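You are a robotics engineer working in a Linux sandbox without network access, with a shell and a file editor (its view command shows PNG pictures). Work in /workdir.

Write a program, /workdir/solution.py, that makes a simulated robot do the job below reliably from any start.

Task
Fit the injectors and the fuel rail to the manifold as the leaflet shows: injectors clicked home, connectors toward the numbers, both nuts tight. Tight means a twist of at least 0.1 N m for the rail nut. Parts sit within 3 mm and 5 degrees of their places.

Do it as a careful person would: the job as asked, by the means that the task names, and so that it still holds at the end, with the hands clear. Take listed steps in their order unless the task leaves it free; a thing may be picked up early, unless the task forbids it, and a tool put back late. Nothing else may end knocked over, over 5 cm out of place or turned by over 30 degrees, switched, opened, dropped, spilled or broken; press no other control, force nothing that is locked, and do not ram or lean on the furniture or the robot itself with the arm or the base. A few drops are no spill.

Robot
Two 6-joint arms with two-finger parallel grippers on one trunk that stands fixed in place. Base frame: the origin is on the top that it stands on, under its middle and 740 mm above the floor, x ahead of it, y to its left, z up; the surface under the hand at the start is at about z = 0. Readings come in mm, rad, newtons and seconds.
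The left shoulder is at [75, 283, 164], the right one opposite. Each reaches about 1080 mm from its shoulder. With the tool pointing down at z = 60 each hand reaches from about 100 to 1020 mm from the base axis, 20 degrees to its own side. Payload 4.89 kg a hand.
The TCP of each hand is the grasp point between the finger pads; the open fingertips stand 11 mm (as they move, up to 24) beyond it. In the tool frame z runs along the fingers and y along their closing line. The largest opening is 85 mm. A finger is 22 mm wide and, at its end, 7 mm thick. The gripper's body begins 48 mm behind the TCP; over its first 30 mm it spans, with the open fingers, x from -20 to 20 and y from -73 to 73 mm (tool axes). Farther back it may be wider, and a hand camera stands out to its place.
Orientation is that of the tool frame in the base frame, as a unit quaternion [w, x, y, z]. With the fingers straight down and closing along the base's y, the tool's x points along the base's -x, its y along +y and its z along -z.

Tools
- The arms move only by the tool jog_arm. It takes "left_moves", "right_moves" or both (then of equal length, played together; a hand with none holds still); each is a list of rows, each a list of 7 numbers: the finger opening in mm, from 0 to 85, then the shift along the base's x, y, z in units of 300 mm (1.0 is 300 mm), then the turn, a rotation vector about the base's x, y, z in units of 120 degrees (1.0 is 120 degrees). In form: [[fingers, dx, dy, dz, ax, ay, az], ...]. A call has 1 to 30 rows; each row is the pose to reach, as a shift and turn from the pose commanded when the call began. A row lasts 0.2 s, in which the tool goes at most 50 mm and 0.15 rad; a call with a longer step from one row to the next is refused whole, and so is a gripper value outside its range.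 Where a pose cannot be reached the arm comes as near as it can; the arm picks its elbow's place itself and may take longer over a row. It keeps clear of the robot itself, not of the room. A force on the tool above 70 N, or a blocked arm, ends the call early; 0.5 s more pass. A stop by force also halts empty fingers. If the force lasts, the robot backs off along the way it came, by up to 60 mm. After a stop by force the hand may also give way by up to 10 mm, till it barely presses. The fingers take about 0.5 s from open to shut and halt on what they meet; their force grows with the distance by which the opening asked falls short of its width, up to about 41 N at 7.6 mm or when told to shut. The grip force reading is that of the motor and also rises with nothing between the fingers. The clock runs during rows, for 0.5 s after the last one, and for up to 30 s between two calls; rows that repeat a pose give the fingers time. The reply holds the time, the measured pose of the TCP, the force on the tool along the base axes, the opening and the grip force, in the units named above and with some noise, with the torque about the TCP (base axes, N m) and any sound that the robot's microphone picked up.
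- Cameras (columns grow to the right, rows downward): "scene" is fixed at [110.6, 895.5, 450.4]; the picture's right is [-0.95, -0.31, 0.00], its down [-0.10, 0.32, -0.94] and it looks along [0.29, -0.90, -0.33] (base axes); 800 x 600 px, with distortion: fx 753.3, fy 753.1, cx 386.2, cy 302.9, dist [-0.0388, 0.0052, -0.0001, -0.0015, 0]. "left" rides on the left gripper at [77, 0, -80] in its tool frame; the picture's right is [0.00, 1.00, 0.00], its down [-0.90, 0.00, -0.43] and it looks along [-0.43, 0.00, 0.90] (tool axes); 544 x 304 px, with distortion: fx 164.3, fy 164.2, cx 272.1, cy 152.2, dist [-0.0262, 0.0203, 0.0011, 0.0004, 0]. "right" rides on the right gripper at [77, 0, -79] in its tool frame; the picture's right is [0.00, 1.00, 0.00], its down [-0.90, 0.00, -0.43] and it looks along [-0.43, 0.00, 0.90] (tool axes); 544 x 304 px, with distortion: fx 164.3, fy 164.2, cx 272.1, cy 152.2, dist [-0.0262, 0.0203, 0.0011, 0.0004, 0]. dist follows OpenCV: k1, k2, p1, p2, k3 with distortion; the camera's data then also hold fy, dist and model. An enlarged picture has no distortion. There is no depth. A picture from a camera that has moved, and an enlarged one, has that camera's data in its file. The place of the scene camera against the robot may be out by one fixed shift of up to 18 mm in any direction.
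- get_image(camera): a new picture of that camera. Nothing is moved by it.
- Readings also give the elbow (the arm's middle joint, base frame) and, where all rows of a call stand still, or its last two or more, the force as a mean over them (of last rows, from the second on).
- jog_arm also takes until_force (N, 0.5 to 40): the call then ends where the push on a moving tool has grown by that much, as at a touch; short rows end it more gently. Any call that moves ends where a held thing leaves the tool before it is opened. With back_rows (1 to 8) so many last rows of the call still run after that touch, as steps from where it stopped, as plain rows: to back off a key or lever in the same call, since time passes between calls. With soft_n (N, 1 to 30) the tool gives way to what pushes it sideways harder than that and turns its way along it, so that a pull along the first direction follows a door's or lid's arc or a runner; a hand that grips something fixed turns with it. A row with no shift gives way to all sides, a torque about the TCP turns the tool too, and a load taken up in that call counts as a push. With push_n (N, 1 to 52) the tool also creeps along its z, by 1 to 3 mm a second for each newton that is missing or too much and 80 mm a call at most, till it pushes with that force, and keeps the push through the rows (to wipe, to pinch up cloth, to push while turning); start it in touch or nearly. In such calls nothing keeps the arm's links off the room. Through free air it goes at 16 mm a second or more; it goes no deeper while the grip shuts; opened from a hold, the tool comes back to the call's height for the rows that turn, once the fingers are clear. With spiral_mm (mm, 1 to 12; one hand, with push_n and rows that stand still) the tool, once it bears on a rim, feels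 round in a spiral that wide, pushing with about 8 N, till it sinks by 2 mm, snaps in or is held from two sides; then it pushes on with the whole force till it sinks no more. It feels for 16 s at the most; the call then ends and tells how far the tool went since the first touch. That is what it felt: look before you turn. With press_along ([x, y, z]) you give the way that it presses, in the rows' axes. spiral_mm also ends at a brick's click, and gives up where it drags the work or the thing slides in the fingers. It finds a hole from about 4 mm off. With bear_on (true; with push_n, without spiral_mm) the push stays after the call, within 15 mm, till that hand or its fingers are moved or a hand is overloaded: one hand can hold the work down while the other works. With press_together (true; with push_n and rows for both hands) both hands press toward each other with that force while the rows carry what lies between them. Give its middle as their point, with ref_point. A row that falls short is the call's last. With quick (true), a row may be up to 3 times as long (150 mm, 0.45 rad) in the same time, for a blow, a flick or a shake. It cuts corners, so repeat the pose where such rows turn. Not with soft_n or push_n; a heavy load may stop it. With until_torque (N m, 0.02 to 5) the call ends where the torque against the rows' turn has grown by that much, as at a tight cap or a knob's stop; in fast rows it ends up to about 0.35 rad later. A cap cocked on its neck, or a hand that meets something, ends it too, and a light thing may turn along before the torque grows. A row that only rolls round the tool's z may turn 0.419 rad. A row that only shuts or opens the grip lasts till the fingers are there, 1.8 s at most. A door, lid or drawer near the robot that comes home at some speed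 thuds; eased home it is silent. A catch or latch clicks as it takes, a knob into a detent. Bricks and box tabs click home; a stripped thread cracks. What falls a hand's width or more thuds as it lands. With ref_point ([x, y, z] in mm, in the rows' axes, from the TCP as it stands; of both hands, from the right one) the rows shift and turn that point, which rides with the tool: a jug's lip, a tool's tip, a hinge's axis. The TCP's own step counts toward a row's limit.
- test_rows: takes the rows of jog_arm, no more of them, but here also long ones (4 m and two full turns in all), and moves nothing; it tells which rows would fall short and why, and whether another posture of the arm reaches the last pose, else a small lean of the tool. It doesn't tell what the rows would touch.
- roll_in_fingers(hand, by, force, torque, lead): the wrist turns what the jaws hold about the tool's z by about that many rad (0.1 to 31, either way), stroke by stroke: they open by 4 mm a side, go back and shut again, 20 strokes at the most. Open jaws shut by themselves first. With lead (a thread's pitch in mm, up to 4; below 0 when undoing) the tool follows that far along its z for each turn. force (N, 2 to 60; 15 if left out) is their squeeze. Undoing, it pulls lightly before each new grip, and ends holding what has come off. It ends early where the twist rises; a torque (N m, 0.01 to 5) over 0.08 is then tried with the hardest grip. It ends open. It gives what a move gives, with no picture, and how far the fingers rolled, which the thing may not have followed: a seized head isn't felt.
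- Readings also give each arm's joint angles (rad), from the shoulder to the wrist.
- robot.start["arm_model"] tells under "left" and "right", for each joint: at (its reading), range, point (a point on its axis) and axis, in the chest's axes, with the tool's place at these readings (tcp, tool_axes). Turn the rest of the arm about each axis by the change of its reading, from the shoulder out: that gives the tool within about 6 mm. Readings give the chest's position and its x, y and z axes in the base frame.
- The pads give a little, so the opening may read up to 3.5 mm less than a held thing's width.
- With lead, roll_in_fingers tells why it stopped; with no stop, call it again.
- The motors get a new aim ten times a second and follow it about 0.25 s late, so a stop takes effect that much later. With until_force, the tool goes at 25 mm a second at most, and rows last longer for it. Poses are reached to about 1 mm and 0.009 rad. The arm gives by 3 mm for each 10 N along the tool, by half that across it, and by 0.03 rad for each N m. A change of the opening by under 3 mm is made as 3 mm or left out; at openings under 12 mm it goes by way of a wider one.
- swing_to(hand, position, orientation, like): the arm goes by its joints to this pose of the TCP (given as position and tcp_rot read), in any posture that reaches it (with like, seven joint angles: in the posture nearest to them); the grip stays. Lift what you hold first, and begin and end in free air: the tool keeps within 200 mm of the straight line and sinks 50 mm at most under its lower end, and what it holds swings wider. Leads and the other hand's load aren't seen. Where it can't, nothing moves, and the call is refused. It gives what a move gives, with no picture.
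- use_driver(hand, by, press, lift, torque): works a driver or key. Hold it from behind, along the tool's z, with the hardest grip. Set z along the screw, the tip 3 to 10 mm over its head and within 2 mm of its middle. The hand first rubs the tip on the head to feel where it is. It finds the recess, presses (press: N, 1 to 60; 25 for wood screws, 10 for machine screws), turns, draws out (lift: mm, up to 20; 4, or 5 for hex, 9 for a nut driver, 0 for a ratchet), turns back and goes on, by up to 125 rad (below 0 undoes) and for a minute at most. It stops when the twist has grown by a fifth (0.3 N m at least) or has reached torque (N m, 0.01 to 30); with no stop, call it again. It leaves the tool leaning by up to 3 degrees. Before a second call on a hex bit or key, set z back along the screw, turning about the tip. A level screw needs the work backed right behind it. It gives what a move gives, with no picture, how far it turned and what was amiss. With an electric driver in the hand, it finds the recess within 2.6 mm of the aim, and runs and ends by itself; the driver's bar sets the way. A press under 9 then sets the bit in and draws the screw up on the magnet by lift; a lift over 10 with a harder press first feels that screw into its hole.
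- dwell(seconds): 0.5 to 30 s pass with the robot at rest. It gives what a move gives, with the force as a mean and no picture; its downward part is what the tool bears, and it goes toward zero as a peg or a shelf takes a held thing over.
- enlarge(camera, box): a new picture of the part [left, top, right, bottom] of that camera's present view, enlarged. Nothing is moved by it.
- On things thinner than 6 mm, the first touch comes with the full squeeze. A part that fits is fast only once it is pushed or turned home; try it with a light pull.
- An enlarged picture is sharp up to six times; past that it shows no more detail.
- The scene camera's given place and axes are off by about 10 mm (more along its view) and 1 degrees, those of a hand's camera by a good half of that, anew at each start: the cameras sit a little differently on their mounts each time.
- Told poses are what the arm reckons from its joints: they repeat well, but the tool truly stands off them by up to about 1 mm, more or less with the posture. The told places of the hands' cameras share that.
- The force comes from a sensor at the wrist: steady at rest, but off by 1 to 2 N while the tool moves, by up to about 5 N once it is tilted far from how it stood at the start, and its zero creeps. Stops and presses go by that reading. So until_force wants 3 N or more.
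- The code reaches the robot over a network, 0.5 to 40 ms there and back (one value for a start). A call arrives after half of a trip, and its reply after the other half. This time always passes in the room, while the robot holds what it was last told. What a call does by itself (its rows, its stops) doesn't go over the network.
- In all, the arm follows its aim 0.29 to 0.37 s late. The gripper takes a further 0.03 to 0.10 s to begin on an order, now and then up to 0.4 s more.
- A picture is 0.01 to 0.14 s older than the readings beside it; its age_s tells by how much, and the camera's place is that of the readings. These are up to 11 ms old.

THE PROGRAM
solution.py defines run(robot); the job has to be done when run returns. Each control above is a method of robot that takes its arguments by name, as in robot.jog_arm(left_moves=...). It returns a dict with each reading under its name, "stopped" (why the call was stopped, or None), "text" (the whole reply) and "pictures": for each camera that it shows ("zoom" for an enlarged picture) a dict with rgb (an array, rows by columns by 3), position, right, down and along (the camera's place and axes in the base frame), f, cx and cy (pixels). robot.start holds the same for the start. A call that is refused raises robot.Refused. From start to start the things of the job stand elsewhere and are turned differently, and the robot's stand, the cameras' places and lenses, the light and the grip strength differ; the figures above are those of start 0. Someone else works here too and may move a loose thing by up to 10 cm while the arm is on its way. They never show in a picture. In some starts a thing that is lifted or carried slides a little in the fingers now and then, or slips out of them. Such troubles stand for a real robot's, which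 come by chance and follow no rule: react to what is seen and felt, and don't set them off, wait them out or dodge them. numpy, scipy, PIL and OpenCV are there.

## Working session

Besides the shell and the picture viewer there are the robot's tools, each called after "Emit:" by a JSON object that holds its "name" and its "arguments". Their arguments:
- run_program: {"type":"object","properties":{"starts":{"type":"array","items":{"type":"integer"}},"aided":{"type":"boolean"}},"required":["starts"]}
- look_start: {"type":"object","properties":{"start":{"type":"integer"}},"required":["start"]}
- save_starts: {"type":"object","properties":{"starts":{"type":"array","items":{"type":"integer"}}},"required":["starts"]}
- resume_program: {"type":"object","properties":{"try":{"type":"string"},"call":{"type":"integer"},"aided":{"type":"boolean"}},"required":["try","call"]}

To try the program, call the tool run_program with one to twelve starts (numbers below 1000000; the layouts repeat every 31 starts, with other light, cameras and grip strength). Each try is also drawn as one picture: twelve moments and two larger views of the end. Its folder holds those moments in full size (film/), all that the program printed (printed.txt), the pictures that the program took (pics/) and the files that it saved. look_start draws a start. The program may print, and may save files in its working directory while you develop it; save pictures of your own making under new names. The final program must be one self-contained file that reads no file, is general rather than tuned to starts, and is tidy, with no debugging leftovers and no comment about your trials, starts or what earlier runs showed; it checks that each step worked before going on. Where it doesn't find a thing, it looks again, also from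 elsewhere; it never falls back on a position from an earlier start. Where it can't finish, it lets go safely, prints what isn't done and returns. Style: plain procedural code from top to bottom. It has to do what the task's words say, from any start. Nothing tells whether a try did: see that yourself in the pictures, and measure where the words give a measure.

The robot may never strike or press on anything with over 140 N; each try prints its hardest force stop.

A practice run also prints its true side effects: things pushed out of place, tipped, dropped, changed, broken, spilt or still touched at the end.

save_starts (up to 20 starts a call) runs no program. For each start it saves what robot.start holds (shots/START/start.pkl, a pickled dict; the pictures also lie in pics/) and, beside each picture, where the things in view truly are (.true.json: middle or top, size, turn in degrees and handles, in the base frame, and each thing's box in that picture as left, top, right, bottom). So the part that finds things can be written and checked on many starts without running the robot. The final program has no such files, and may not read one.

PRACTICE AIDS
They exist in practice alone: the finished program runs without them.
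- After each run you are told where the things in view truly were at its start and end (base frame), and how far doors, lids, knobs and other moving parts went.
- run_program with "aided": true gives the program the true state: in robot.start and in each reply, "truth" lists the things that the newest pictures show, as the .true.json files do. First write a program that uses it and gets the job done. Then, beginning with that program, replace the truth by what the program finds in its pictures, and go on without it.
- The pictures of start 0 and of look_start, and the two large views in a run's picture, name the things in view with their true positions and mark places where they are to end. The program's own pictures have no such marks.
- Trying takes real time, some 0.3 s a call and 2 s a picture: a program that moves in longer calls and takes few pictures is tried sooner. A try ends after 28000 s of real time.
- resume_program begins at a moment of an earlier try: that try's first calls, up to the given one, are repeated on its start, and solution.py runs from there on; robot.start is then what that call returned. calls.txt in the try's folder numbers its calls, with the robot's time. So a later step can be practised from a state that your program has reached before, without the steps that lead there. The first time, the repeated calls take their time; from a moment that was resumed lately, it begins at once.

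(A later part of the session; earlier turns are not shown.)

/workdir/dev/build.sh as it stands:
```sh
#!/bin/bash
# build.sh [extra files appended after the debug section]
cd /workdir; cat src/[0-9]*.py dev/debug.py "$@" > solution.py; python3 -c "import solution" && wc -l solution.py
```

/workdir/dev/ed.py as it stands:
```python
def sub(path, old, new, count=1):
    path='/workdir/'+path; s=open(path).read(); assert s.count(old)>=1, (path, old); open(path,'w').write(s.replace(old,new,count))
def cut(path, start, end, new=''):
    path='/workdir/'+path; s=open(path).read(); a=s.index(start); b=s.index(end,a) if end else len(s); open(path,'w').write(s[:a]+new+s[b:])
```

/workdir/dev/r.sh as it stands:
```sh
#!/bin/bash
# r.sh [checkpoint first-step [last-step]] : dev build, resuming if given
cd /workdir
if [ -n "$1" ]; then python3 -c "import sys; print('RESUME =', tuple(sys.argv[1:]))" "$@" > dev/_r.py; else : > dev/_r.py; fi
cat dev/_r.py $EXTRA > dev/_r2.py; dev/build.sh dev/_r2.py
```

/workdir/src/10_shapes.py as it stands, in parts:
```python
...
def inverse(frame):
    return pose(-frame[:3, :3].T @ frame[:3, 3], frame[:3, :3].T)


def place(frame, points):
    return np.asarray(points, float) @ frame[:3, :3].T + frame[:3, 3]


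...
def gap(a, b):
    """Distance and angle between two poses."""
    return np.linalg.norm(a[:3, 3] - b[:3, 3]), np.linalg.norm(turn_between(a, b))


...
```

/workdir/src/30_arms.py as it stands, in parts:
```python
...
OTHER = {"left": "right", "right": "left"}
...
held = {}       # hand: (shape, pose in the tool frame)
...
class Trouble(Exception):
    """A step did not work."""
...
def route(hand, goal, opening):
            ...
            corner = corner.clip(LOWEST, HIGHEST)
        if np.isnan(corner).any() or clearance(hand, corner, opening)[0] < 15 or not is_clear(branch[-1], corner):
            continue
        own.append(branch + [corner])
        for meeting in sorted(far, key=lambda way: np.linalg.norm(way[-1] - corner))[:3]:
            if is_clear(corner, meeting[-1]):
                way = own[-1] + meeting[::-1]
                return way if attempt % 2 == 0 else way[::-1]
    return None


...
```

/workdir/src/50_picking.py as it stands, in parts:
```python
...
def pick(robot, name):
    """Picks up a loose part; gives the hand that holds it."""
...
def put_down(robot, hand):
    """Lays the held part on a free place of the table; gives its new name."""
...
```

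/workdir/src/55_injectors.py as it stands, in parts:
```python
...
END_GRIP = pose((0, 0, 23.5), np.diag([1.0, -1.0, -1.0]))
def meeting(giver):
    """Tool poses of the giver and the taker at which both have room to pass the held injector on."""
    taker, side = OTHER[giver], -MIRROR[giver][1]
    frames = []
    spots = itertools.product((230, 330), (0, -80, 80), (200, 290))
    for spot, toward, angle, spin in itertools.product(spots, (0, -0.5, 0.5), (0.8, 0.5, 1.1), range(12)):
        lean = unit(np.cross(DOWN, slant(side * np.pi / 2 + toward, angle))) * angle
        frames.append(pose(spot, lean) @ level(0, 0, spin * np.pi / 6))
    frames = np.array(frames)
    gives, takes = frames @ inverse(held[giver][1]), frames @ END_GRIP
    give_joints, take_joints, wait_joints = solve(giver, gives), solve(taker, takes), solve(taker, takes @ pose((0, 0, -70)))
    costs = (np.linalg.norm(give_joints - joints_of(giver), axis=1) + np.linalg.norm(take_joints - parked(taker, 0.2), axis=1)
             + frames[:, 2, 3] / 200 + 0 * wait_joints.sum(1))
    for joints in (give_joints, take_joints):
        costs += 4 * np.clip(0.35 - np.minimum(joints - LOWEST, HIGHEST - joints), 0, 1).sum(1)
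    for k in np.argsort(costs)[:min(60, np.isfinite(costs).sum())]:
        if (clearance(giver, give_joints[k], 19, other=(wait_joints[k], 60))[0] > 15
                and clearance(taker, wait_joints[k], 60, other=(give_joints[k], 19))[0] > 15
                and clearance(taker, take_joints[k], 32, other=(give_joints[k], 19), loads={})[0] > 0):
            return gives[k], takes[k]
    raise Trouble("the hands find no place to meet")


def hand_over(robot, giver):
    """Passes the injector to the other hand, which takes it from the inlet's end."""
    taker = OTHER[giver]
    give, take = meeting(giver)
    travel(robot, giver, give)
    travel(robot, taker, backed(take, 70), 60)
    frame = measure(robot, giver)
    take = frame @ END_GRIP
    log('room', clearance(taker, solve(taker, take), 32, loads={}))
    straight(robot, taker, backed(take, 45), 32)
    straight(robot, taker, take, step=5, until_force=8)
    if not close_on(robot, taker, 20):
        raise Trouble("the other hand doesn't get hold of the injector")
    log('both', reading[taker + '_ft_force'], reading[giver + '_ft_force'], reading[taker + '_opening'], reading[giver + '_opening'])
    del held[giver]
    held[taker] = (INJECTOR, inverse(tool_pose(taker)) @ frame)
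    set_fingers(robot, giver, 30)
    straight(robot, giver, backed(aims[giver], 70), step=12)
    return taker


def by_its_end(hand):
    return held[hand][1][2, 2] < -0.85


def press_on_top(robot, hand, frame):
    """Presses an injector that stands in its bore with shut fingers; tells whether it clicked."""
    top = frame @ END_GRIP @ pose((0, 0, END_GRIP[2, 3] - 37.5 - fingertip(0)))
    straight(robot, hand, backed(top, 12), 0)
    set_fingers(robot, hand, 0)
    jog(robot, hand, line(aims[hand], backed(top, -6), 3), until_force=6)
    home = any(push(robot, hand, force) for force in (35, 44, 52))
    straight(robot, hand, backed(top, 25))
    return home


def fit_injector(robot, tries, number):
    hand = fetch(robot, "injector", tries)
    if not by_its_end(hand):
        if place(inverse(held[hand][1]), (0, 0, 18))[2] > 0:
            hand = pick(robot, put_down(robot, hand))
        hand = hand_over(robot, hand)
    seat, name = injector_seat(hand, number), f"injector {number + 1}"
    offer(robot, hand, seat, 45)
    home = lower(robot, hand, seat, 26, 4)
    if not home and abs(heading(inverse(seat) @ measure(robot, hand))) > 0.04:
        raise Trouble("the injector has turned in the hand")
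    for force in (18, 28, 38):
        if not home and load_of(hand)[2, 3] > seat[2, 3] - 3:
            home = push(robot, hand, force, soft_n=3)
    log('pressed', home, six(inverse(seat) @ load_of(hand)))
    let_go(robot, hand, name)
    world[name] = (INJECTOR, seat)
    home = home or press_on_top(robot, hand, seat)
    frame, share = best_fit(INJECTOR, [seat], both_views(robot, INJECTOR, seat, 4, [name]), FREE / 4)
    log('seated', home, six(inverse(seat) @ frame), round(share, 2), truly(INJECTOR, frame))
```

```bash
cd /workdir && cat dev/debug.py dev/off.py dev/show.py dev/ed.py; nproc; free -g; ls runs
```

```text
# ======== development only
import pickle as _pk, time as _tm, traceback as _tb
np.set_printoptions(suppress=True, linewidth=200, precision=2)
_D = {'n': 0, 't0': _tm.time(), 'calls': 0, 'truth': None}
def six(T): return np.r_[T[:3,3].round(2),np.degrees(Rotation.from_matrix(T[:3,:3]).as_rotvec()).round(2)]
def log(*a):
    with open('log.txt', 'a') as f: print(f"[c{_D['calls']} t{reading.get('t',0):.0f} r{_tm.time()-_D['t0']:.0f}]", *a, file=f)
_NAMES = {id(v): k for k, v in list(globals().items()) if isinstance(v, list) and k.isupper()}
def _pack(things): return {k: (_NAMES.get(id(s), s), T) for k, (s, T) in things.items()}
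def _unpack(things): return {k: (globals()[s] if isinstance(s, str) else s, T) for k, (s, T) in things.items()}
_make_view = make_view
def make_view(picture, hand, cover):
    v = _make_view(picture, hand, cover); v['picture'] = picture; _D['n'] += 1; v['n'] = _D['n']
    _pk.dump(dict(picture=picture, hand=hand, reading=dict(reading), mounts=dict(mounts), world=_pack(world), held=_pack(held), truth=_D['truth'], call=_D['calls'],
                  who=[f.name for f in _tb.extract_stack()[-6:-1]]), open(f"v{_D['n']:03d}.pkl", 'wb'))
    return v
_fit = fit
def fit(shape, frame, views, *a, **k):
    T, s = _fit(shape, frame, views, *a, **k)
    rec = (_NAMES.get(id(shape), '?'), [v.get('n') for v in views], frame, T, s, dict(mounts), _tb.extract_stack()[-2].name)
    _pk.dump(rec, open('fits.pkl', 'ab'))
    return T, s
class _Spy:
    def __init__(self, robot): self._r = robot; self.start = robot.start; self.Refused = robot.Refused; _D['truth'] = robot.start.get('truth')
    def __getattr__(self, name):
        def call(**k):
            try: r = getattr(self._r, name)(**k)
            except self.Refused as e: log('REFUSED', name, e); raise
            _D['calls'] += 1
            if r.get('truth'): _D['truth'] = r['truth']
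            opts = {a: b for a, b in k.items() if not a.endswith('_moves') and a not in ('box', 'camera')}
            extra = [l for l in r['text'].split('\n') if not l.startswith(('t:', 'left_', 'right_', 'chest', 'head pan')) and 'joints allow' not in l and 'of its own' not in l]
            if name != 'enlarge' and (opts or extra or r['stopped']):
                h = k.get('hand') or ('left' if 'left_moves' in k else 'right')
                log('  ', name, h, opts, '|', (r['stopped'] or '')[:75], '|', [e[:260] for e in extra if e != r['stopped']], r.get(h+'_position'), 'F', r.get(h+'_ft_force'), 'M', r.get(h+'_moment'), 'op', r.get(h+'_opening'), r.get(h+'_grip_force'))
            return r
        return call
_jog = jog
def jog(robot, hand, poses, *a, **k):
    r = _jog(robot, hand, poses, *a, **k); far, turned = gap(tool_pose(hand), poses[-1])
    if far > 1.5 or turned > 0.02: log('   off', hand, six(inverse(poses[-1]) @ tool_pose(hand)), 'F', reading[hand + '_ft_force'])
    return r
def tr(kind, zmin=30): return [(t['centre'], t['yaw'], t['tilt']) for t in (_D['truth'] or []) if kind in t['name'] and 'leaflet' not in t['name'] and t['centre'][2] > zmin]
def checkpoint():
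    _pk.dump(dict(mounts=dict(mounts), lenses={h: {k: v for k, v in l.items() if k not in ('maps', 'picture')} for h, l in lenses.items()}, world=_pack(world), held=_pack(held), aims=dict(aims), openings=dict(openings), calls=_D['calls'], extra={k: globals()[k] for k in ('manifolds',)}, leads=list(leads), step=_D.get('step')), open(f"state{_D['calls']:04d}.pkl", 'wb'))
def restore(robot, path):
    s = _pk.load(open('/workdir/runs/' + path, 'rb')); note(robot.start)
    mounts.update(s['mounts']); lenses.update(s['lenses']); world.update(_unpack(s['world'])); held.update(_unpack(s['held'])); aims.update(s['aims']); openings.update(s['openings']); _D['calls'] = s['calls']
    for k, v in s.get('extra', {}).items(): globals()[k].update(v)
    leads.extend(s.get('leads', [])); [next(serials) for _ in range(100 + s['calls'])]

_CENTRE = {'INJECTOR': ('injector', (7, 0, 0)), 'RAIL': ('fuel rail', (19, -10.5, 17)), 'NUT': ('nut', (0, 0, 7))}
def truly(shape, frame):
    kind = _NAMES.get(id(shape))
    if kind not in _CENTRE or not _D['truth']: return ''
    word, c = _CENTRE[kind]; c = place(frame, c)
    ts = [t for t in _D['truth'] if word in t['name'] and 'leaflet' not in t['name']]
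    if not ts: return 'T none'
    t = min(ts, key=lambda t: np.linalg.norm(c - t['centre']))
    return f"T-me {(np.array(t['centre']) - c).round(1)} yaw {t['yaw']} tilt {t['tilt']}/{np.degrees(np.arccos(frame[2, 2].clip(-1, 1))):.0f}"
RESUME = None   # (checkpoint, name of first step)
def begin(robot):
    robot = _Spy(robot)
    if RESUME: restore(robot, RESUME[0])
    else: wake(robot)
    return robot
def remaining(steps):
    if not RESUME: return steps
    names = [s[0] for s in steps]
    return steps[names.index(RESUME[1]):names.index(RESUME[2]) + 1 if len(RESUME) > 2 else None]
import sys, glob, pickle, os
exec(''.join(open(f).read() for f in sorted(glob.glob('/workdir/src/[0-9]*.py'))))
np.set_printoptions(suppress=True,linewidth=200,precision=2)
def _unpack(things): return {k: (globals()[s] if isinstance(s, str) else s, T) for k, (s, T) in things.items()}
def load(f, skip=(), state=True):
    z=pickle.load(open(f,'rb'))
    if state:
        mounts.update(z['mounts']); reading.clear(); reading.update(z['reading']); world.clear(); world.update(_unpack(z['world'])); held.clear(); held.update(_unpack(z['held']))
    if skip=='all': skip=list(world)
    if skip=='loose': skip=[n for n in world if n.startswith('loose') or n in('rail','rack')]
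    cover=cover_of(skip)
    v=make_view(z['picture'],z['hand'],cover); v['rgb']=z['picture']['rgb']; v['z']=z; v['file']=f
    return v
def overlay(v,items,sc=2,label=None):
    im=cv2.resize(v['rgb'][:,:,::-1],None,fx=sc,fy=sc,interpolation=cv2.INTER_CUBIC)
    for shape,T in items:
        try: P,px,n,c=outline(shape,T,v); o,w=seek_edges(v,px,n,c,2)
        except Exception as e: continue
        for p,oo,ww in zip(px,o,w):
            cv2.circle(im,tuple(((p+.5)*sc*16-8).round().astype(int)),int(10*sc),(0,255,0) if ww>.5 and abs(oo)<1.3 else (0,0,255),-1,cv2.LINE_AA,4)
    if label: cv2.putText(im,label,(4,14),cv2.FONT_HERSHEY_SIMPLEX,.45,(0,0,0),3); cv2.putText(im,label,(4,14),cv2.FONT_HERSHEY_SIMPLEX,.45,(0,255,255),1)
    return im
def sheet(ims,cols,out='pics/a.png'):
    H=max(i.shape[0] for i in ims); W=max(i.shape[1] for i in ims); rows=(len(ims)+cols-1)//cols
    o=np.zeros((rows*H,cols*W,3),np.uint8)
    for k,i in enumerate(ims):
        r,c=divmod(k,cols); o[r*H:r*H+i.shape[0],c*W:c*W+i.shape[1]]=i
    cv2.imwrite('/workdir/'+out,o)
def six(T): return np.r_[T[:3,3].round(2),np.degrees(Rotation.from_matrix(T[:3,:3]).as_rotvec()).round(2)]
def fits(run):
    out=[]
    with open(run+'/fits.pkl','rb') as f:
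        while True:
            try: out.append(pickle.load(f))
            except EOFError: return out
def state(path):
    s=pickle.load(open(path,'rb')); run=os.path.dirname(path)
    vs=[f for f in sorted(glob.glob(run+'/v*.pkl')) if pickle.load(open(f,'rb'))['call']<=s['calls']]
    load(vs[-1]); world.clear(); held.clear()
    mounts.update(s['mounts']); lenses.update(s['lenses']); world.update(_unpack(s['world'])); held.update(_unpack(s['held'])); aims.update(s['aims']); openings.update(s['openings'])
    for k, v in s.get('extra', {}).items(): globals()[k].update(v)
def log(*a): print(*a)
def truly(*a): return ''
# show.py RUN cols scale n1 n2 a-b ...   : views with the last fit drawn (n: no overlay)
exec(open('/workdir/dev/off.py').read())
run=glob.glob('/workdir/runs/'+sys.argv[1]+'*')[0]; cols=int(sys.argv[2]); sc=float(sys.argv[3]); ns=[]; plain=False
for a in sys.argv[4:]:
    if a=='n': plain=True
    elif '-' in a: ns+=range(int(a.split('-')[0]),int(a.split('-')[1])+1)
    else: ns.append(int(a))
F=fits(run) if os.path.exists(run+'/fits.pkl') else []
ims=[]
for n in ns:
    if not os.path.exists(f'{run}/v{n:03d}.pkl'): continue
    v=load(f'{run}/v{n:03d}.pkl','all')
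    own=[f for f in F if n in f[1] and f[0]!='?']
    items=[]; lab=f"{n} {v['hand'][0]} c{v['z']['call']} {'/'.join(w for w in v['z']['who'][-3:] if w not in ('snap','look'))}"
    if own and not plain:
        m=max(len(f[1]) for f in own); own=[f for f in own if len(f[1])==m]
        own=[f for f in own if f[1]==own[-1][1] and f[0]==own[-1][0]]; f=max(own,key=lambda f:f[4]); mounts.update(f[5]); items=[(globals()[f[0]],f[3])]; lab+=f' {f[4]:.2f}'
    ims.append(overlay(v,items,sc,lab))
sheet(ims,cols)
def sub(path, old, new, count=1):
    path='/workdir/'+path; s=open(path).read(); assert s.count(old)>=1, (path, old); open(path,'w').write(s.replace(old,new,count))
def cut(path, start, end, new=''):
    path='/workdir/'+path; s=open(path).read(); a=s.index(start); b=s.index(end,a) if end else len(s); open(path,'w').write(s[:a]+new+s[b:])
2
               total        used        free      shared  buff/cache   available
Mem:               3           0           3           0           0           3
Swap:              0           0           0
002_start1
003_start0
004_start0
005_start0
006_start0
007_start1
007_start2
007_start3
007_start4
007_start5
007_start6
008_start0
009_start0
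010_start0
011_start0
012_start1
012_start10
012_start11
012_start3
012_start4
012_start5
012_start6
012_start7
012_start8
012_start9
013_start0
014_start0
015_start0
016_start0
017_start0
018_start0
019_start1
019_start2
020_start0
```

View /workdir/start0/pics/000_scene.png

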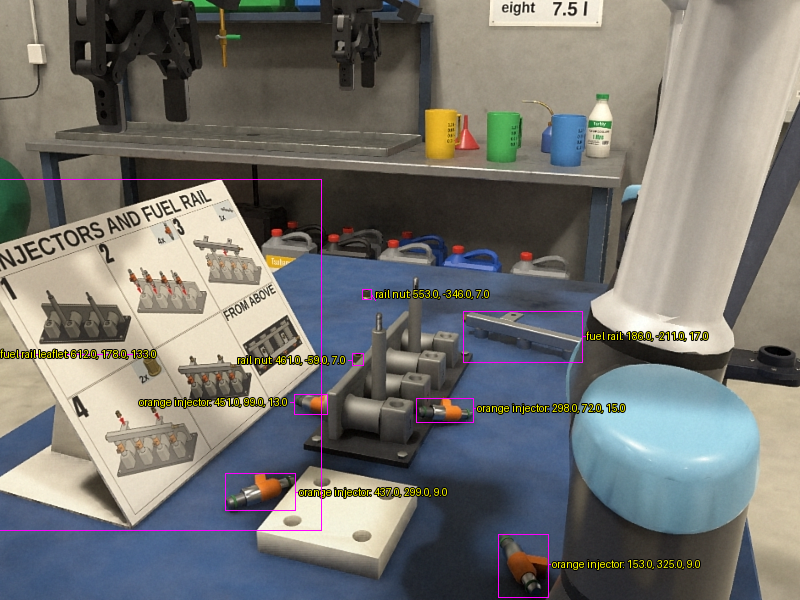

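```bash
cd /workdir && python3 - <<'E'
exec(open('dev/ed.py').read())
sub('src/55_injectors.py','''    raise Trouble("the hands find no place to meet")
''','''    return None
''')
sub('src/55_injectors.py','''room to pass the held injector on."""''','''room to pass the held injector on, or None."""''')
sub('src/55_injectors.py','''    taker = OTHER[giver]
    give, take = meeting(giver)
''','''    taker, places = OTHER[giver], meeting(giver)
    if places is None:
        put_down(robot, giver)
        raise Trouble("the injector can't be passed on as it is held")
    give, take = places
''')
cut('src/55_injectors.py','def by_its_end','def press_on_top','''def by_its_end(hand):
    far, turned = gap(inverse(held[hand][1]), END_GRIP)
    return far < 8 and turned < 0.4


''')
sub('src/55_injectors.py','''        if place(inverse(held[hand][1]), (0, 0, 18))[2] > 0:
            hand = pick(robot, put_down(robot, hand))
''','')
sub('src/55_injectors.py','> 0.04:','> 0.055:')
E
dev/r.sh
```

```text
1745 solution.py
```

Emit:
{"name": "run_program", "arguments": {"starts": [1,2], "aided": true}}

```text
start 1: the program ran to its end; ended at 1179 s after 450 calls; force stops 0; side effects: none; picture: runs/021_start1/film.png
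truly, at the start (base frame, mm): fuel rail middle [404.0, -295.0, 17.0], turned 62.0 degrees; orange injector middle [224.0, 73.0, 9.0], turned -49.0 degrees; orange injector middle [318.0, -42.0, 17.0], turned -104.0 degrees; orange injector middle [317.0, 419.0, 9.0], turned 67.0 degrees; orange injector middle [179.0, 214.0, 9.0], turned 53.0 degrees; rail nut middle [200.0, -79.0, 7.0], turned -75.0 degrees; rail nut middle [248.0, -98.0, 7.0], turned -66.0 degrees; fuel rail leaflet middle [637.0, 123.0, 133.0], turned -98.0 degrees
truly, at the end (base frame, mm): fuel rail middle [354.0, 18.0, 113.0], turned -90.0 degrees; orange injector middle [328.0, -84.0, 72.0], turned -91.0 degrees; orange injector middle [328.0, 68.0, 72.0], turned -91.0 degrees; orange injector middle [328.0, -8.0, 72.0], turned -90.0 degrees; orange injector middle [328.0, 144.0, 72.0], turned -91.0 degrees; rail nut middle [371.0, -46.0, 137.0], turned -53.0 degrees; rail nut middle [371.0, 106.0, 137.0], turned 7.0 degrees
injector 1: the injector can't be passed on as it is held
injector 1: the part has slipped out of the right hand
injector 1: the part has slipped out of the left hand
injector 2: no clear way for the right arm
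injector 4: the loose injector 12 isn't where it was
the rail: the part has slipped out of the right hand
starting nut 2: the loose nut 4 isn't where it was
Done.

start 2: the program ran to its end; ended at 876 s after 316 calls; force stops 0; side effects: none; picture: runs/021_start2/film.png
truly, at the start (base frame, mm): fuel rail middle [299.0, -195.0, 17.0], turned 31.0 degrees; orange injector middle [426.0, 516.0, 9.0], turned -60.0 degrees; orange injector middle [416.0, 396.0, 9.0], turned -56.0 degrees; orange injector middle [176.0, 196.0, 9.0], turned -109.0 degrees; orange injector middle [437.0, 132.0, 9.0], turned -170.0 degrees; rail nut middle [387.0, -51.0, 7.0], turned 148.0 degrees; rail nut middle [205.0, 67.0, 7.0], turned 38.0 degrees; fuel rail leaflet middle [603.0, 148.0, 133.0], turned -87.0 degrees
truly, at the end (base frame, mm): fuel rail middle [304.0, 119.0, 113.0], turned -90.0 degrees; orange injector middle [278.0, 16.0, 72.0], turned -91.0 degrees; orange injector middle [278.0, 92.0, 72.0], turned -91.0 degrees; orange injector middle [278.0, 244.0, 72.0], turned -90.0 degrees; orange injector middle [278.0, 168.0, 72.0], turned -91.0 degrees; rail nut middle [321.0, 54.0, 137.0], turned 130.0 degrees; rail nut middle [321.0, 206.0, 137.0], turned 128.0 degrees
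Done.
```

View /workdir/runs/021_start1/film.png

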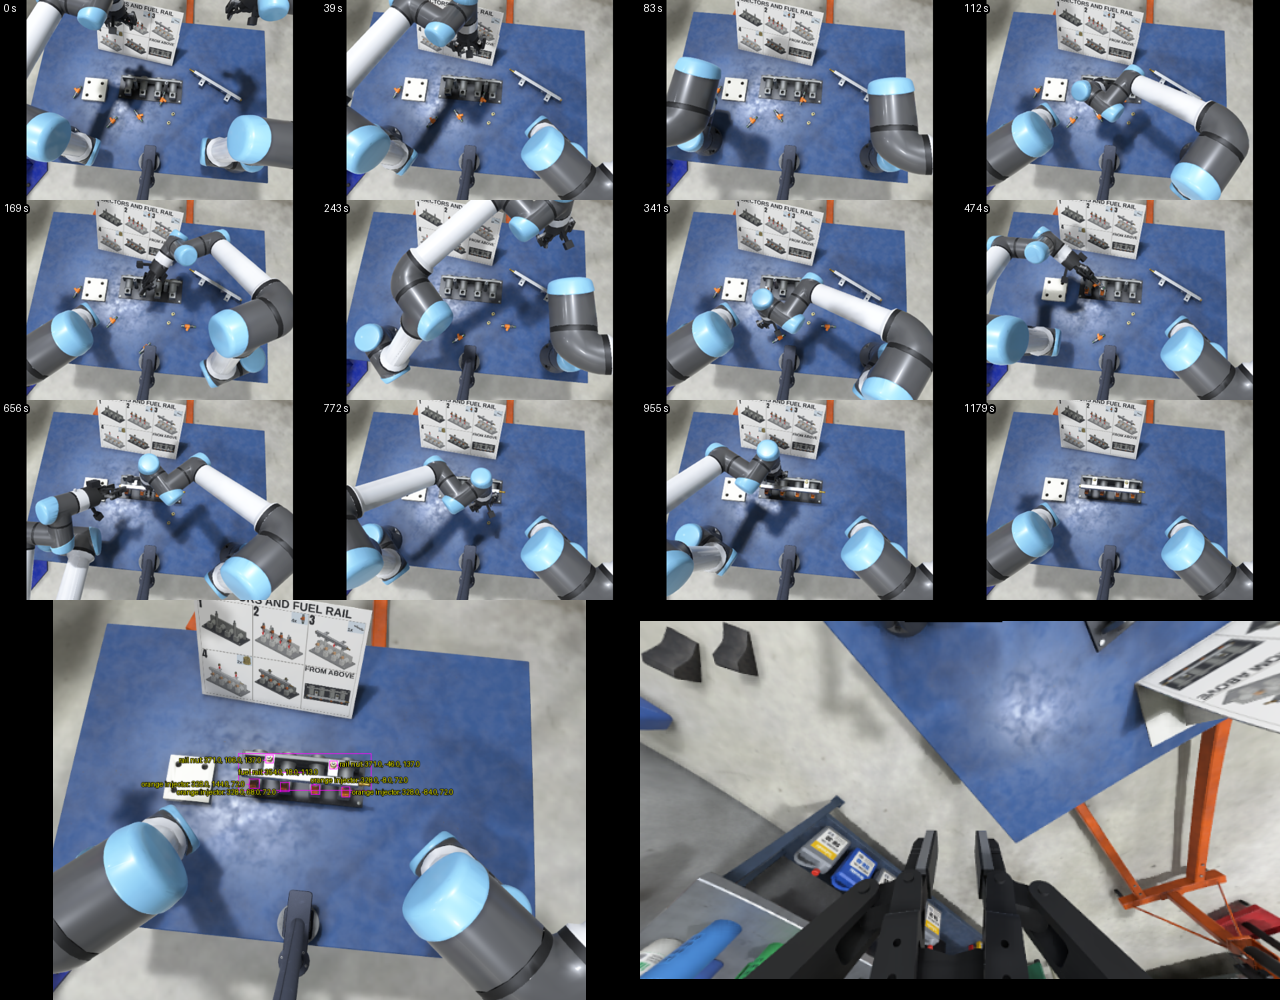

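```bash
cd /workdir && cut -c1-230 runs/021_start1/log.txt | grep -v "until_force': 8} |  | \[\]" | head -150
```

```text
[c52 t96 r88] survey 
   mast [0. 0. 0. 0. 0. 0.]  
   manifold [335.66  30.88   0.     0.     0.    -0.14]  
   leaflet [541.09 137.53   0.     0.     0.    -8.49]  
   loose rail [ 416.13 -312.49    0.      0.      0.    152.42] T-me [-0.1 -0.6  0. ] yaw 62.0 tilt 0/0 
   rack [334.18 320.4    0.     0.     0.     0.1 ]  
   loose injector 0 [177.2  205.26  13.   -64.16  72.42 -64.16] T-me [ 1.8 15.7 -3.2] yaw 53.0 tilt 90/90 
   loose injector 1 [220.64  77.22  12.97  87.64 -31.8  -43.05] T-me [-1.3  0.9 -3. ] yaw -49.0 tilt 90/90 
   loose injector 2 [314.42 411.61  13.49 103.52   7.81  88.91] T-me [  0.7   3.7 -10.2] yaw 67.0 tilt 90/90 
   loose injector 3 [321.33 -35.71  12.92  67.12 -78.87 -85.45] T-me [-1.4  0.4  4.9] yaw -104.0 tilt 90/91 
   loose nut 4 [198.73 -76.72   0.     0.     0.     0.  ] T-me [ 1.3 -2.3  0. ] yaw -75.0 tilt 0/0 
   loose nut 5 [246.88 -95.41   0.     0.     0.     0.  ] T-me [ 1.1 -2.6  0. ] yaw -66.0 tilt 0/0
[c57 t112 r100] confirm [319.19 -34.54  19.04  64.34 -77.93 -82.51] 0.72 0.72 [ 0.   -0.01 -0.    0.02  0.   -0.02] T-me [ 0.5 -0.7 -1.6] yaw -104.0 tilt 90/89
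[c60 t122 r108] confirm [319.18 -34.48  18.94  65.4  -77.44 -83.14] 0.73 0.78 [-0.04 -0.1   0.02  0.06  0.17 -1.11] T-me [ 0.5 -0.8 -1.4] yaw -104.0 tilt 90/89
[c60 t122 r108] grip left -0.7 8.6 [ -1.33  16.69  32.16  73.02 -67.45  72.35] 26
[c66 t135 r125]    jog_arm left {'until_force': 5} | stopped in row 15 (left hand): the force on the tool changed by as much as  | [] [190.7, -147.8, 29.8] F [0.1, 0.0, -0.1] M [0.03, -0.01, 0.02] op 13.1 50.5
[c66 t138 r125]    off left [ 0.04  0.11 -8.62 -0.   -0.16 -0.  ] F [0.1, 0.0, -0.1]
[c68 t141 r127] TROUBLE injector 1 the injector can't be passed on as it is held
[c73 t154 r137] confirm [219.48  79.04  10.01  85.47 -34.91 -42.59] 0.79 0.81 [ 0.01 -0.04 -0.    0.03  0.01  0.34] T-me [-0.  -0.7 -0.4] yaw -49.0 tilt 90/90
[c75 t157 r140] confirm [219.39  79.04  10.11  85.88 -33.98 -43.48] 0.79 0.79 [-0.06  0.1   0.06 -0.1   0.06 -1.19] T-me [ 0.1 -0.8 -0.4] yaw -49.0 tilt 90/89
[c75 t157 r140] grip right -0.7 0.6 [ -1.79  16.54 -16.83  74.27 -66.65  73.52] 32
[c80 t164 r150]    jog_arm right {} | stopped in row 19 (right hand): the held thing left the tool; the commanded | ['heard: thud'] [306.1, 57.7, 175.5] F [-2.3, -1.2, -2.2] M [0.25, 0.13, -0.36] op 0.0 39.0
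[c80 t169 r150] TROUBLE injector 1 the part has slipped out of the right hand
[c90 t196 r171] confirm [175.14 207.99   9.97  78.43  45.78  35.91] 0.8 0.84 [-0.01 -0.02 -0.02  0.13 -0.04 -0.24] T-me [-0.3  0.5 -0.1] yaw 53.0 tilt 90/89
[c92 t199 r174] confirm [175.05 207.77   9.5   80.78  44.32  36.96] 0.66 0.54 [-0.17 -0.49  0.05  1.23 -0.54  2.36] T-me [-0.3  0.7  0.1] yaw 53.0 tilt 90/90
[c92 t199 r174] grip right -1.5 1.2 [ -1.48  16.58 -17.    65.5   71.61 -65.52] 32
[c101 t216 r191] measured [-0.25 -0.15 -0.11  0.11 -0.75  0.34] 0.68 T-me [-0.8 -0.2  0.1] yaw -159.0 tilt 45/46
[c101 t216 r191] room [6.19]
[c104 t221 r197] both [-1.7, 1.1, 0.2] [0.3, -1.2, -0.7] 19.5 18.9
[c108 t229 r207]    jog_arm left {} | stopped in row 11 (left hand): the held thing left the tool; the commanded  | ['heard: thud'] [324.5, 143.1, 143.3] F [-0.4, 0.2, 0.2] M [-0.03, -0.1, 0.02] op 0.0 40.5
[c108 t232 r207] TROUBLE injector 1 the part has slipped out of the left hand
[c134 t282 r252] any pose [252.35 182.46  20.85 -81.46  25.82 129.96] 0.09 0.74 T-me [ 0.4 -0.7 -0.5] yaw -122.0 tilt 66/65
[c134 t282 r252] confirm [252.32 182.45  20.8  -81.3   23.89 128.01] 0.76 0.72 [ 0.06  0.03 -0.    0.    0.05 -2.43] T-me [ 0.2 -1.  -0.5] yaw -122.0 tilt 66/65
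[c136 t289 r258] confirm [252.44 182.41  20.85 -81.43  23.67 127.87] 0.8 0.92 [-0.1  -0.03 -0.09 -0.1   0.08 -0.18] T-me [ 0.1 -0.9 -0.5] yaw -122.0 tilt 66/65
[c136 t289 r258] grip left -0.7 0.3 [-15.09   0.1   -9.99 151.56  -0.51  96.71] 32
[c144 t305 r275] measured [ 0.33 -0.11 -0.5  -0.18  0.57 -0.69] 0.69 T-me [ 0.2 -0.3 -0.2] yaw -27.0 tilt 29/29
[c144 t305 r275] room [0.02]
[c147 t310 r280] both [0.3, -2.3, 0.4] [-3.4, 1.5, -2.7] 19.5 18.9
[c154 t323 r295] measured [ 0.48  0.4  -0.54 -0.24  0.19  8.07] 0.67 T-me [-0.8  0.1  0.5] yaw -83.0 tilt 0/0
[c156 t324 r300]    jog_arm right {'until_force': 6} | stopped in row 11 (right hand): the force on the tool changed by as much as | [] [336.1, 144.1, 97.6] F [-0.1, -0.4, 1.5] M [0.01, 0.04, 0.01] op 19.2 51.1
[c156 t327 r300]    off right [ 0.3  -0.39 -7.13  0.04 -0.09 -0.06] F [-0.1, -0.4, 1.5]
[c156 t327 r300] touch [0.29 0.35 1.13 0.06 0.08 0.06]
[c158 t327 r301] measured [-0.4  -0.27 -1.21 -0.1  -1.44 -0.41] 0.67 T-me [-1.1 -0.4  1.9] yaw -91.0 tilt 1/1
[c159 t327 r304]    jog_arm right {'push_n': 18, 'press_along': [0.0, 0.0, -1.0], 'soft_n': 3} |  | [] [336.1, 144.2, 97.3] F [-0.1, -0.9, 17.9] M [-0.01, 0.06, 0.01] op 19.2 50.7
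[c160 t330 r306]    jog_arm right {'push_n': 28, 'press_along': [0.0, 0.0, -1.0], 'soft_n': 3} |  | ['heard: snap'] [335.5, 143.9, 96.0] F [-1.6, -0.1, 26.8] M [-0.06, 0.15, -0.02] op 19.2 50.6
[c160 t331 r306]    off right [ 0.55 -0.38 -6.1  -0.   -0.   -0.01] F [-1.6, -0.1, 26.8]
[c160 t331 r306] pressed True [ 0.54  0.27 -1.68 -0.05 -1.47 -0.35]
[c161 t333 r307]    off right [  0.   -0.  -10.4   0.    0.    0. ] F [0.3, -0.2, 0.2]
[c162 t334 r308]    off right [ 0.63 -1.99  1.91  0.48  0.31  0.01] F [0.2, 0.0, -0.2]
[c165 t335 r310] seated True [ 0.37  0.54 -0.77  0.37  0.68 -1.67] 0.82 T-me [-0.6 -0.1  0.9] yaw -91.0 tilt 0/1
[c170 t343 r317] confirm [105.91  63.67  10.33  83.99  33.14  26.36] 0.78 0.85 [-0.   -0.01 -0.    0.02 -0.01 -0.01] T-me [-0.4  0.  -0.7] yaw 38.0 tilt 90/89
[c170 t343 r319] TROUBLE injector 2 no clear way for the right arm
[c176 t362 r333] confirm [ 191.04 -179.41    9.91   -6.29  123.42  124.94] 0.75 0.77 [-0.   -0.01 -0.01  0.07 -0.02  0.36] T-me [-1.1 -1.6 -0.2] yaw -180.0 tilt 90/89
[c178 t367 r337] confirm [ 190.97 -179.58    9.93   -7.18  122.94  124.8 ] 0.72 0.71 [ 0.07  0.03 -0.16 -0.17  0.13 -0.71] T-me [-1.  -1.4 -0.1] yaw -180.0 tilt 90/89
[c178 t367 r337] grip left -1.5 0.7 [ -1.92  16.53 -16.75  74.8  -66.62  73.69] 32
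[c187 t387 r358] measured [-0.55 -0.3  -0.46  1.02  0.48 -0.5 ] 0.69 T-me [ 0.  -1.2 -0.4] yaw -28.0 tilt 28/29
[c187 t387 r358] room [5.81]
[c190 t393 r363] both [-0.3, -1.0, 0.3] [-1.5, 0.2, -4.7] 19.5 18.9
[c197 t408 r380] measured [ 0.32 -0.22 -0.89 -0.51 -0.7   0.43] 0.68 T-me [-0.5  0.2  0.7] yaw -90.0 tilt 0/1
[c199 t409 r384]    jog_arm right {'until_force': 6} | stopped in row 11 (right hand): the force on the tool changed by as much as | [] [335.4, 68.5, 97.3] F [0.1, -0.3, 1.4] M [0.01, 0.04, 0.0] op 19.5 50.7
[c199 t412 r384]    off right [-0.08  0.01 -6.58 -0.03 -0.04  0.01] F [0.1, -0.3, 1.4]
[c199 t412 r384] touch [-0.02 -0.1   0.58 -0.03  0.04 -0.  ]
[c201 t412 r385] measured [ 0.07 -0.67 -0.59 -1.31 -0.89  0.52] 0.66 T-me [-0.7 -1.2  0.9] yaw -91.0 tilt 0/2
[c202 t412 r388]    jog_arm right {'push_n': 18, 'press_along': [0.0, 0.0, -1.0], 'soft_n': 3} |  | [] [335.5, 68.3, 97.0] F [-2.7, -1.2, 17.3] M [-0.04, 0.18, 0.01] op 19.5 51.1
[c203 t414 r390]    jog_arm right {'push_n': 28, 'press_along': [0.0, 0.0, -1.0], 'soft_n': 3} |  | ['heard: snap'] [335.0, 68.0, 95.8] F [-2.3, -0.4, 28.0] M [0.07, 0.18, 0.03] op 19.5 50.7
[c203 t416 r390]    off right [ 0.51 -0.29 -6.2  -0.35 -0.34  0.  ] F [-2.3, -0.4, 28.0]
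[c203 t416 r390] pressed True [ 0.35 -0.47 -1.5  -1.79 -0.62  0.53]
[c204 t418 r391]    off right [  0.    -0.   -10.4    0.     0.11  -0.  ] F [0.3, -0.6, 0.7]
[c205 t419 r392]    off right [ 1.9  -1.81  0.88  0.46  0.34 -0.  ] F [0.2, -0.1, 0.3]
[c208 t420 r393] seated True [-0.01  0.3  -0.86 -0.16  0.66 -0.75] 0.88 T-me [-0.7 -0.3  0.9] yaw -91.0 tilt 0/1
[c213 t430 r403] confirm [314.6  413.1   10.    67.87  60.88  39.55] 0.79 0.82 [ 0.1   0.23  0.02 -0.39  0.12 -3.9 ] T-me [-0.3 -0.2  1. ] yaw 67.0 tilt 90/89
[c217 t446 r414] confirm [314.6  412.73   9.83  74.75  55.41  46.75] 0.7 0.54 [-0.27 -0.27  0.15  0.92 -0.35 10.15] T-me [-0.4 -0.1 -0. ] yaw 67.0 tilt 90/90
[c217 t446 r414] grip right 0.1 1.3 [ -1.91  16.53 -16.89  64.65  72.57 -64.23] 32
[c225 t461 r429] measured [-0.06 -0.19  0.42 -0.03 -1.06  1.95] 0.62 T-me [-0.4 -0.7  0.2] yaw -118.0 tilt 63/63
[c225 t461 r429] room [5.82]
[c228 t467 r434] both [-0.9, 1.7, -1.1] [-1.3, -1.6, 0.9] 19.5 18.9
[c235 t481 r451] measured [-0.22 -0.66  0.12  0.1   0.99  8.69] 0.7 T-me [-0.5 -1.2 -0.6] yaw -81.0 tilt 1/1
[c237 t482 r456]    jog_arm left {'until_force': 6} | stopped in row 11 (left hand): the force on the tool changed by as much as  | [] [335.2, -7.6, 97.4] F [0.8, 0.8, 1.0] M [-0.16, 0.04, 0.0] op 19.5 50.5
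[c237 t485 r456]    off left [ 0.42  0.01 -7.59  0.11 -0.26  0.01] F [0.8, 0.8, 1.0]
[c237 t485 r456] touch [ 0.18 -0.02  1.59  0.14  0.24 -0.01]
[c239 t485 r457] measured [ 0.33  1.18  0.34  1.89  0.54 -2.55] 0.67 T-me [-0.1 -0.1 -0.8] yaw -90.0 tilt 0/2
[c240 t485 r460]    jog_arm left {'push_n': 18, 'press_along': [0.0, 0.0, -1.0], 'soft_n': 3} |  | [] [335.6, -8.1, 97.2] F [-2.6, 0.9, 17.7] M [-0.15, 0.16, 0.01] op 19.2 50.7
[c241 t487 r462]    jog_arm left {'push_n': 28, 'press_along': [0.0, 0.0, -1.0], 'soft_n': 3} |  | ['heard: snap'] [335.3, -7.8, 96.2] F [-1.5, 3.8, 27.4] M [-0.07, 0.21, 0.08] op 19.2 50.8
[c241 t489 r462]    off left [ 0.33  0.25 -6.39 -0.12 -0.11 -0.12] F [-1.5, 3.8, 27.4]
[c241 t489 r462] pressed True [ 0.45  1.26  0.73  1.79  0.68 -2.57]
[c242 t491 r464]    off left [ -0.    -0.   -10.4    0.    -0.    -0.11] F [0.9, 0.8, 0.4]
[c243 t492 r464]    off left [ 1.32  0.77  0.51  0.   -0.   -0.  ] F [0.5, 0.7, -0.3]
[c245 t492 r466] seated True [ 0.07  0.13 -0.15  0.04 -0.04 -1.01] 0.82 T-me [-0.5 -0.9  0.1] yaw -90.0 tilt 0/0
[c248 t502 r473] TROUBLE injector 4 the loose injector 12 isn't where it was
[c257 t519 r487] confirm [105.54  64.02  10.4   83.32  34.92  24.04] 0.8 0.84 [-0.    0.04  0.02 -0.02 -0.01  0.19] T-me [-0.  -0.3 -0.5] yaw 38.0 tilt 90/89
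[c259 t526 r493] confirm [105.6   63.91  10.13  84.43  33.43  25.64] 0.74 0.6 [ 0.02 -0.28  0.12  0.34 -0.04  2.19] T-me [-0.1 -0.2 -0.5] yaw 38.0 tilt 90/90
[c259 t526 r493] grip left -0.7 4.2 [  1.64  18.57 -22.94  73.12  66.98 -72.92] 32
[c267 t540 r509] measured [-0.01  0.34  0.08 -0.21 -1.42  1.3 ] 0.59 T-me [ 0.5 -0.5 -0.4] yaw 173.0 tilt 63/64
[c267 t540 r511] measured anew [-0.01  0.35  0.08 -0.22 -1.42  1.29] 0.6 T-me [ 0.5 -0.5 -0.4] yaw 173.0 tilt 63/64
[c267 t540 r511] room [12.6]
[c270 t548 r518] both [-1.9, -3.1, -1.9] [1.6, 2.9, 0.2] 19.5 18.9
[c277 t565 r537] measured [-0.62 -0.63  0.07 -0.47  0.31  0.9 ] 0.73 T-me [-1.  -0.7  0.9] yaw -90.0 tilt 0/0
[c279 t566 r541]    jog_arm right {'until_force': 6} | stopped in row 11 (right hand): the force on the tool changed by as much as | [] [335.4, -83.7, 96.7] F [0.4, -0.1, 1.7] M [-0.02, 0.07, 0.01] op 19.5 50.9
[c279 t569 r541]    off right [-0.38  0.24 -7.12 -0.38 -0.05 -0.36] F [0.4, -0.1, 1.7]
[c279 t569 r541] touch [-0.45 -0.46  1.12 -0.38  0.05  0.36]
[c281 t569 r542] measured [ 0.71 -0.5   0.3  -1.22 -0.33  0.74] 0.61 T-me [-0.1 -1.3 -0.5] yaw -90.0 tilt 0/2
[c281 t569 r544] measured anew [ 0.62 -0.07 -0.2  -0.58 -0.89  0.19] 0.61 T-me [-0.1 -0.9 -0. ] yaw -90.0 tilt 0/1
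[c282 t569 r548]    jog_arm right {'push_n': 18, 'press_along': [0.0, 0.0, -1.0], 'soft_n': 3} |  | [] [335.4, -83.6, 96.5] F [-1.1, 1.3, 18.1] M [-0.02, 0.14, 0.02] op 19.5 50.6
[c283 t573 r550]    jog_arm right {'push_n': 28, 'press_along': [0.0, 0.0, -1.0], 'soft_n': 3} |  | ['heard: snap'] [335.0, -83.7, 95.1] F [-2.9, -0.3, 26.5] M [-0.04, 0.21, 0.02] op 19.5 50.6
[c283 t575 r550]    off right [ 0.39 -0.1  -6.    0.    0.    0.  ] F [-2.9, -0.3, 26.5]
[c283 t575 r550] pressed True [ 0.52 -0.38 -0.68 -0.61 -0.72 -0.01]
[c284 t576 r552]    off right [ -0.   -0.1 -10.4   0.    0.    0. ] F [0.6, 0.4, 0.3]
[c285 t578 r553]    off right [ 1.38 -1.02  0.41 -0.11  0.   -0.  ] F [1.0, 0.2, -0.6]
[c287 t578 r554] seated True [-0.44  0.35 -0.99 -0.09  0.03 -0.78] 0.87 T-me [-0.8 -0.2  1. ] yaw -91.0 tilt 0/0
[c289 t585 r559]    off right [ 1.71  0.29 -0.02 -0.18  0.3  -0.15] F [0.2, 0.3, -0.1]
[c292 t588 r562] confirm [ 416.07 -312.4    -0.      0.     -0.    152.5 ] 0.88 0.95 [-0. -0. -0. -0. -0. -0.] T-me [-0.1 -0.7  0. ] yaw 62.0 tilt 0/0
[c294 t590 r565] confirm [ 416.15 -312.55   -0.      0.     -0.    152.41] 0.86 0.79 [-0.15  0.1  -0.   -0.   -0.   -0.08] T-me [-0.2 -0.6  0. ] yaw 62.0 tilt 0/0
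[c294 t590 r565] grip right -0.7 0.5 [   0.     -0.     35.17 -127.28 -127.28   -0.  ] 40
[c299 t597 r575]    jog_arm right {} | stopped in row 12 (right hand): the held thing left the tool; the commanded | ['heard: thud'] [419.3, -146.9, 204.0] F [0.8, -0.4, 0.9] M [0.06, 0.09, -0.01] op 0.0 40.6
[c299 t600 r575] TROUBLE the rail the part has slipped out of the right hand
[c308 t614 r587] confirm [ 429.49 -161.35    0.      0.      0.     89.61] 0.8 0.74 [-0. -0.  0.  0.  0. -0.] T-me [ 0.9 -0.6 -0. ] yaw 0.0 tilt 0/0
[c310 t617 r590] confirm [ 429.52 -161.55    0.      0.      0.     89.67] 0.82 0.88 [-0.2  -0.03  0.    0.    0.    0.07] T-me [ 0.9 -0.4 -0. ] yaw 0.0 tilt 0/0
[c310 t617 r590] grip right -0.7 0.4 [  0.     0.    35.17 127.28 127.28  -0.  ] 40
[c318 t632 r606] measured [ 0.01  0.67 -5.38 -0.11 -0.95 -0.14] 0.79 T-me [ 0.5 -0.6  0. ] yaw -90.0 tilt 0/1
[c318 t632 r609] measured anew [ 0.01  0.67 -5.38 -0.11 -0.95 -0.14] 0.79 T-me [ 0.5 -0.6  0. ] yaw -90.0 tilt 0/1
[c320 t635 r613]    jog_arm right {'until_force': 6} | stopped in row 5 (right hand): the force on the tool changed by as much as  | [] [336.2, 29.4, 156.3] F [0.6, 0.7, -1.9] M [-0.11, 0.09, 0.01] op 18.9 51.0
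[c320 t637 r613]    off right [ -0.33  -0.27 -26.12  -0.14   0.17  -0.12] F [0.6, 0.7, -1.9]
[c320 t637 r613] touch [ 0.26 -0.21 20.12  0.17 -0.14  0.12]
[c321 t637 r616]    jog_arm right {'push_n': 10, 'press_along': [0.0, 0.0, -1.0], 'soft_n': 2} |  | [] [335.8, 29.8, 139.1] F [0.5, 0.3, -1.5] M [-0.05, 0.05, 0.01] op 18.9 50.2
[c321 t639 r616]    off right [ 0.35 -0.16 17.2   0.    0.    0.  ] F [0.5, 0.3, -1.5]
[c321 t639 r616] eased {'soft_n': 2} [-0.14  0.19  2.92  0.17 -0.14  0.12]
[c322 t639 r643]    jog_arm right {'push_n': 10, 'press_along': [0.0, 0.0, -1.0], 'spiral_mm': 4} |  | ['the right tool went since the first touch: [-1.0, -1.1, -0.7]'] [334.9, 28.9, 135.4] F [-0.9, 6.1, 6.2] M [-0.17, -0.11, 0.17
[c322 t656 r643]    off right [-0.91 -0.85 -1.29 -0.73 -0.08 -0.08] F [-0.9, 6.1, 6.2]
[c322 t656 r643] eased {'spiral_mm': 4} [-0.53 -0.76 -0.78  0.09 -0.87  0.2 ]
[c323 t656 r646]    jog_arm right {'push_n': 15, 'press_along': [0.0, 0.0, -1.0], 'soft_n': 3} |  | [] [335.0, 28.9, 135.3] F [-2.8, 0.9, 14.1] M [-0.25, -0.09, 0.05] op 18.9 50.2
[c323 t658 r646]    off right [-0.    0.1  -4.9  -0.    0.    0.32] F [-2.8, 0.9, 14.1]
[c323 t658 r646] pressed [-0.43 -0.76 -0.88  0.09 -0.87 -0.12]
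[c324 t660 r648]    off right [-0.  -0.2 -6.5  0.   0.   0. ] F [0.3, 0.7, 0.2]
[c325 t661 r649]    off right [-1.43 -0.47 -0.    0.4   0.08  0.49] F [-0.1, 0.4, 0.1]
[c327 t661 r650] seated [-1.33 -0.67  0.   -0.05  0.2  -0.09] 0.77 T-me [ 0.7 -1.2  0.1] yaw -90.0 tilt 1/0
[c332 t668 r659] any pose [ 247.6   -97.99    3.84 -169.21    1.09   25.21] 0.68 0.53 T-me [ 2.4 -1.1  9.8] yaw -66.0 tilt 0/161
[c332 t668 r659] confirm [247.21 -97.85  -0.    -0.     0.   -35.55] 0.68 0.98 [ 0.    0.   -0.   -0.   -0.   -0.02] T-me [ 0.8 -0.1  0. ] yaw -66.0 tilt 0/0
[c335 t681 r667] confirm [247.42 -97.49  -0.    -0.    -0.   -35.96] 0.97 0.45 [-0.04  0.42 -0.   -0.   -0.   -0.41] T-me [ 0.6 -0.5  0. ] yaw -66.0 tilt 0/0
[c335 t681 r667] grip left -0.7 0.6 [   0.      0.     28.25    0.   -180.      0.  ] 28
[c343 t697 r685] measured [ 1.5  -0.09 -0.46  1.02 -0.7  -0.13] 0.89 T-me [-0.4 -1.1  0.6] yaw 30.0 tilt 0/1
[c345 t698 r689]    jog_arm left {'until_force': 6} | stopped in row 7 (left hand): the force on the tool changed by as much as w | [] [370.9, 107.0, 165.5] F [1.1, 1.3, 0.7] M [-0.19, 0.09, 0.05] op 12.8 50.6
[c345 t700 r689]    off left [-0.62  0.09 -5.14  0.01 -0.18  0.21] F [1.1, 1.3, 0.7]
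[c345 t700 r689] touch [ 0.76  0.18 -0.87 -0.01 -0.18 -0.21]
[c349 t702 r692] seated [-0.55 -0.01  0.06 -0.   -0.   -1.43] 0.86 T-me [-0.1 -0.3  0.2] yaw 30.0 tilt 0/0
[c352 t709 r697] TROUBLE starting nut 2 the loose nut 4 isn't where it was
[c381 t774 r747] confirm [199.59 -77.66  -0.    -0.    -0.    15.16] 0.87 0.97 [ 0.  0. -0. -0. -0.  0.] T-me [ 0.4 -1.3  0. ] yaw -75.0 tilt 0/0
[c384 t784 r753] confirm [199.54 -77.7   -0.    -0.    -0.    15.22] 0.93 0.88 [-0.06 -0.03 -0.   -0.   -0.    0.06] T-me [ 0.5 -1.3  0. ] yaw -75.0 tilt 0/0
[c384 t784 r753] grip right -0.7 0.5 [ -0.    -0.    28.25 -90.   155.88   0.  ] 28
[c392 t798 r768] measured [ 0.98 -0.19 -0.8   0.57 -2.02  0.77] 0.94 T-me [ 0.6 -1.5  0.5] yaw -30.0 tilt 0/2
[c394 t798 r771]    jog_arm right {'until_force': 6} | stopped in row 5 (right hand): the force on the tool changed by as much as  | [] [371.4, -45.3, 175.2] F [0.5, 0.5, 0.6] M [-0.05, 0.05, 0.0] op 12.8 50.8
```

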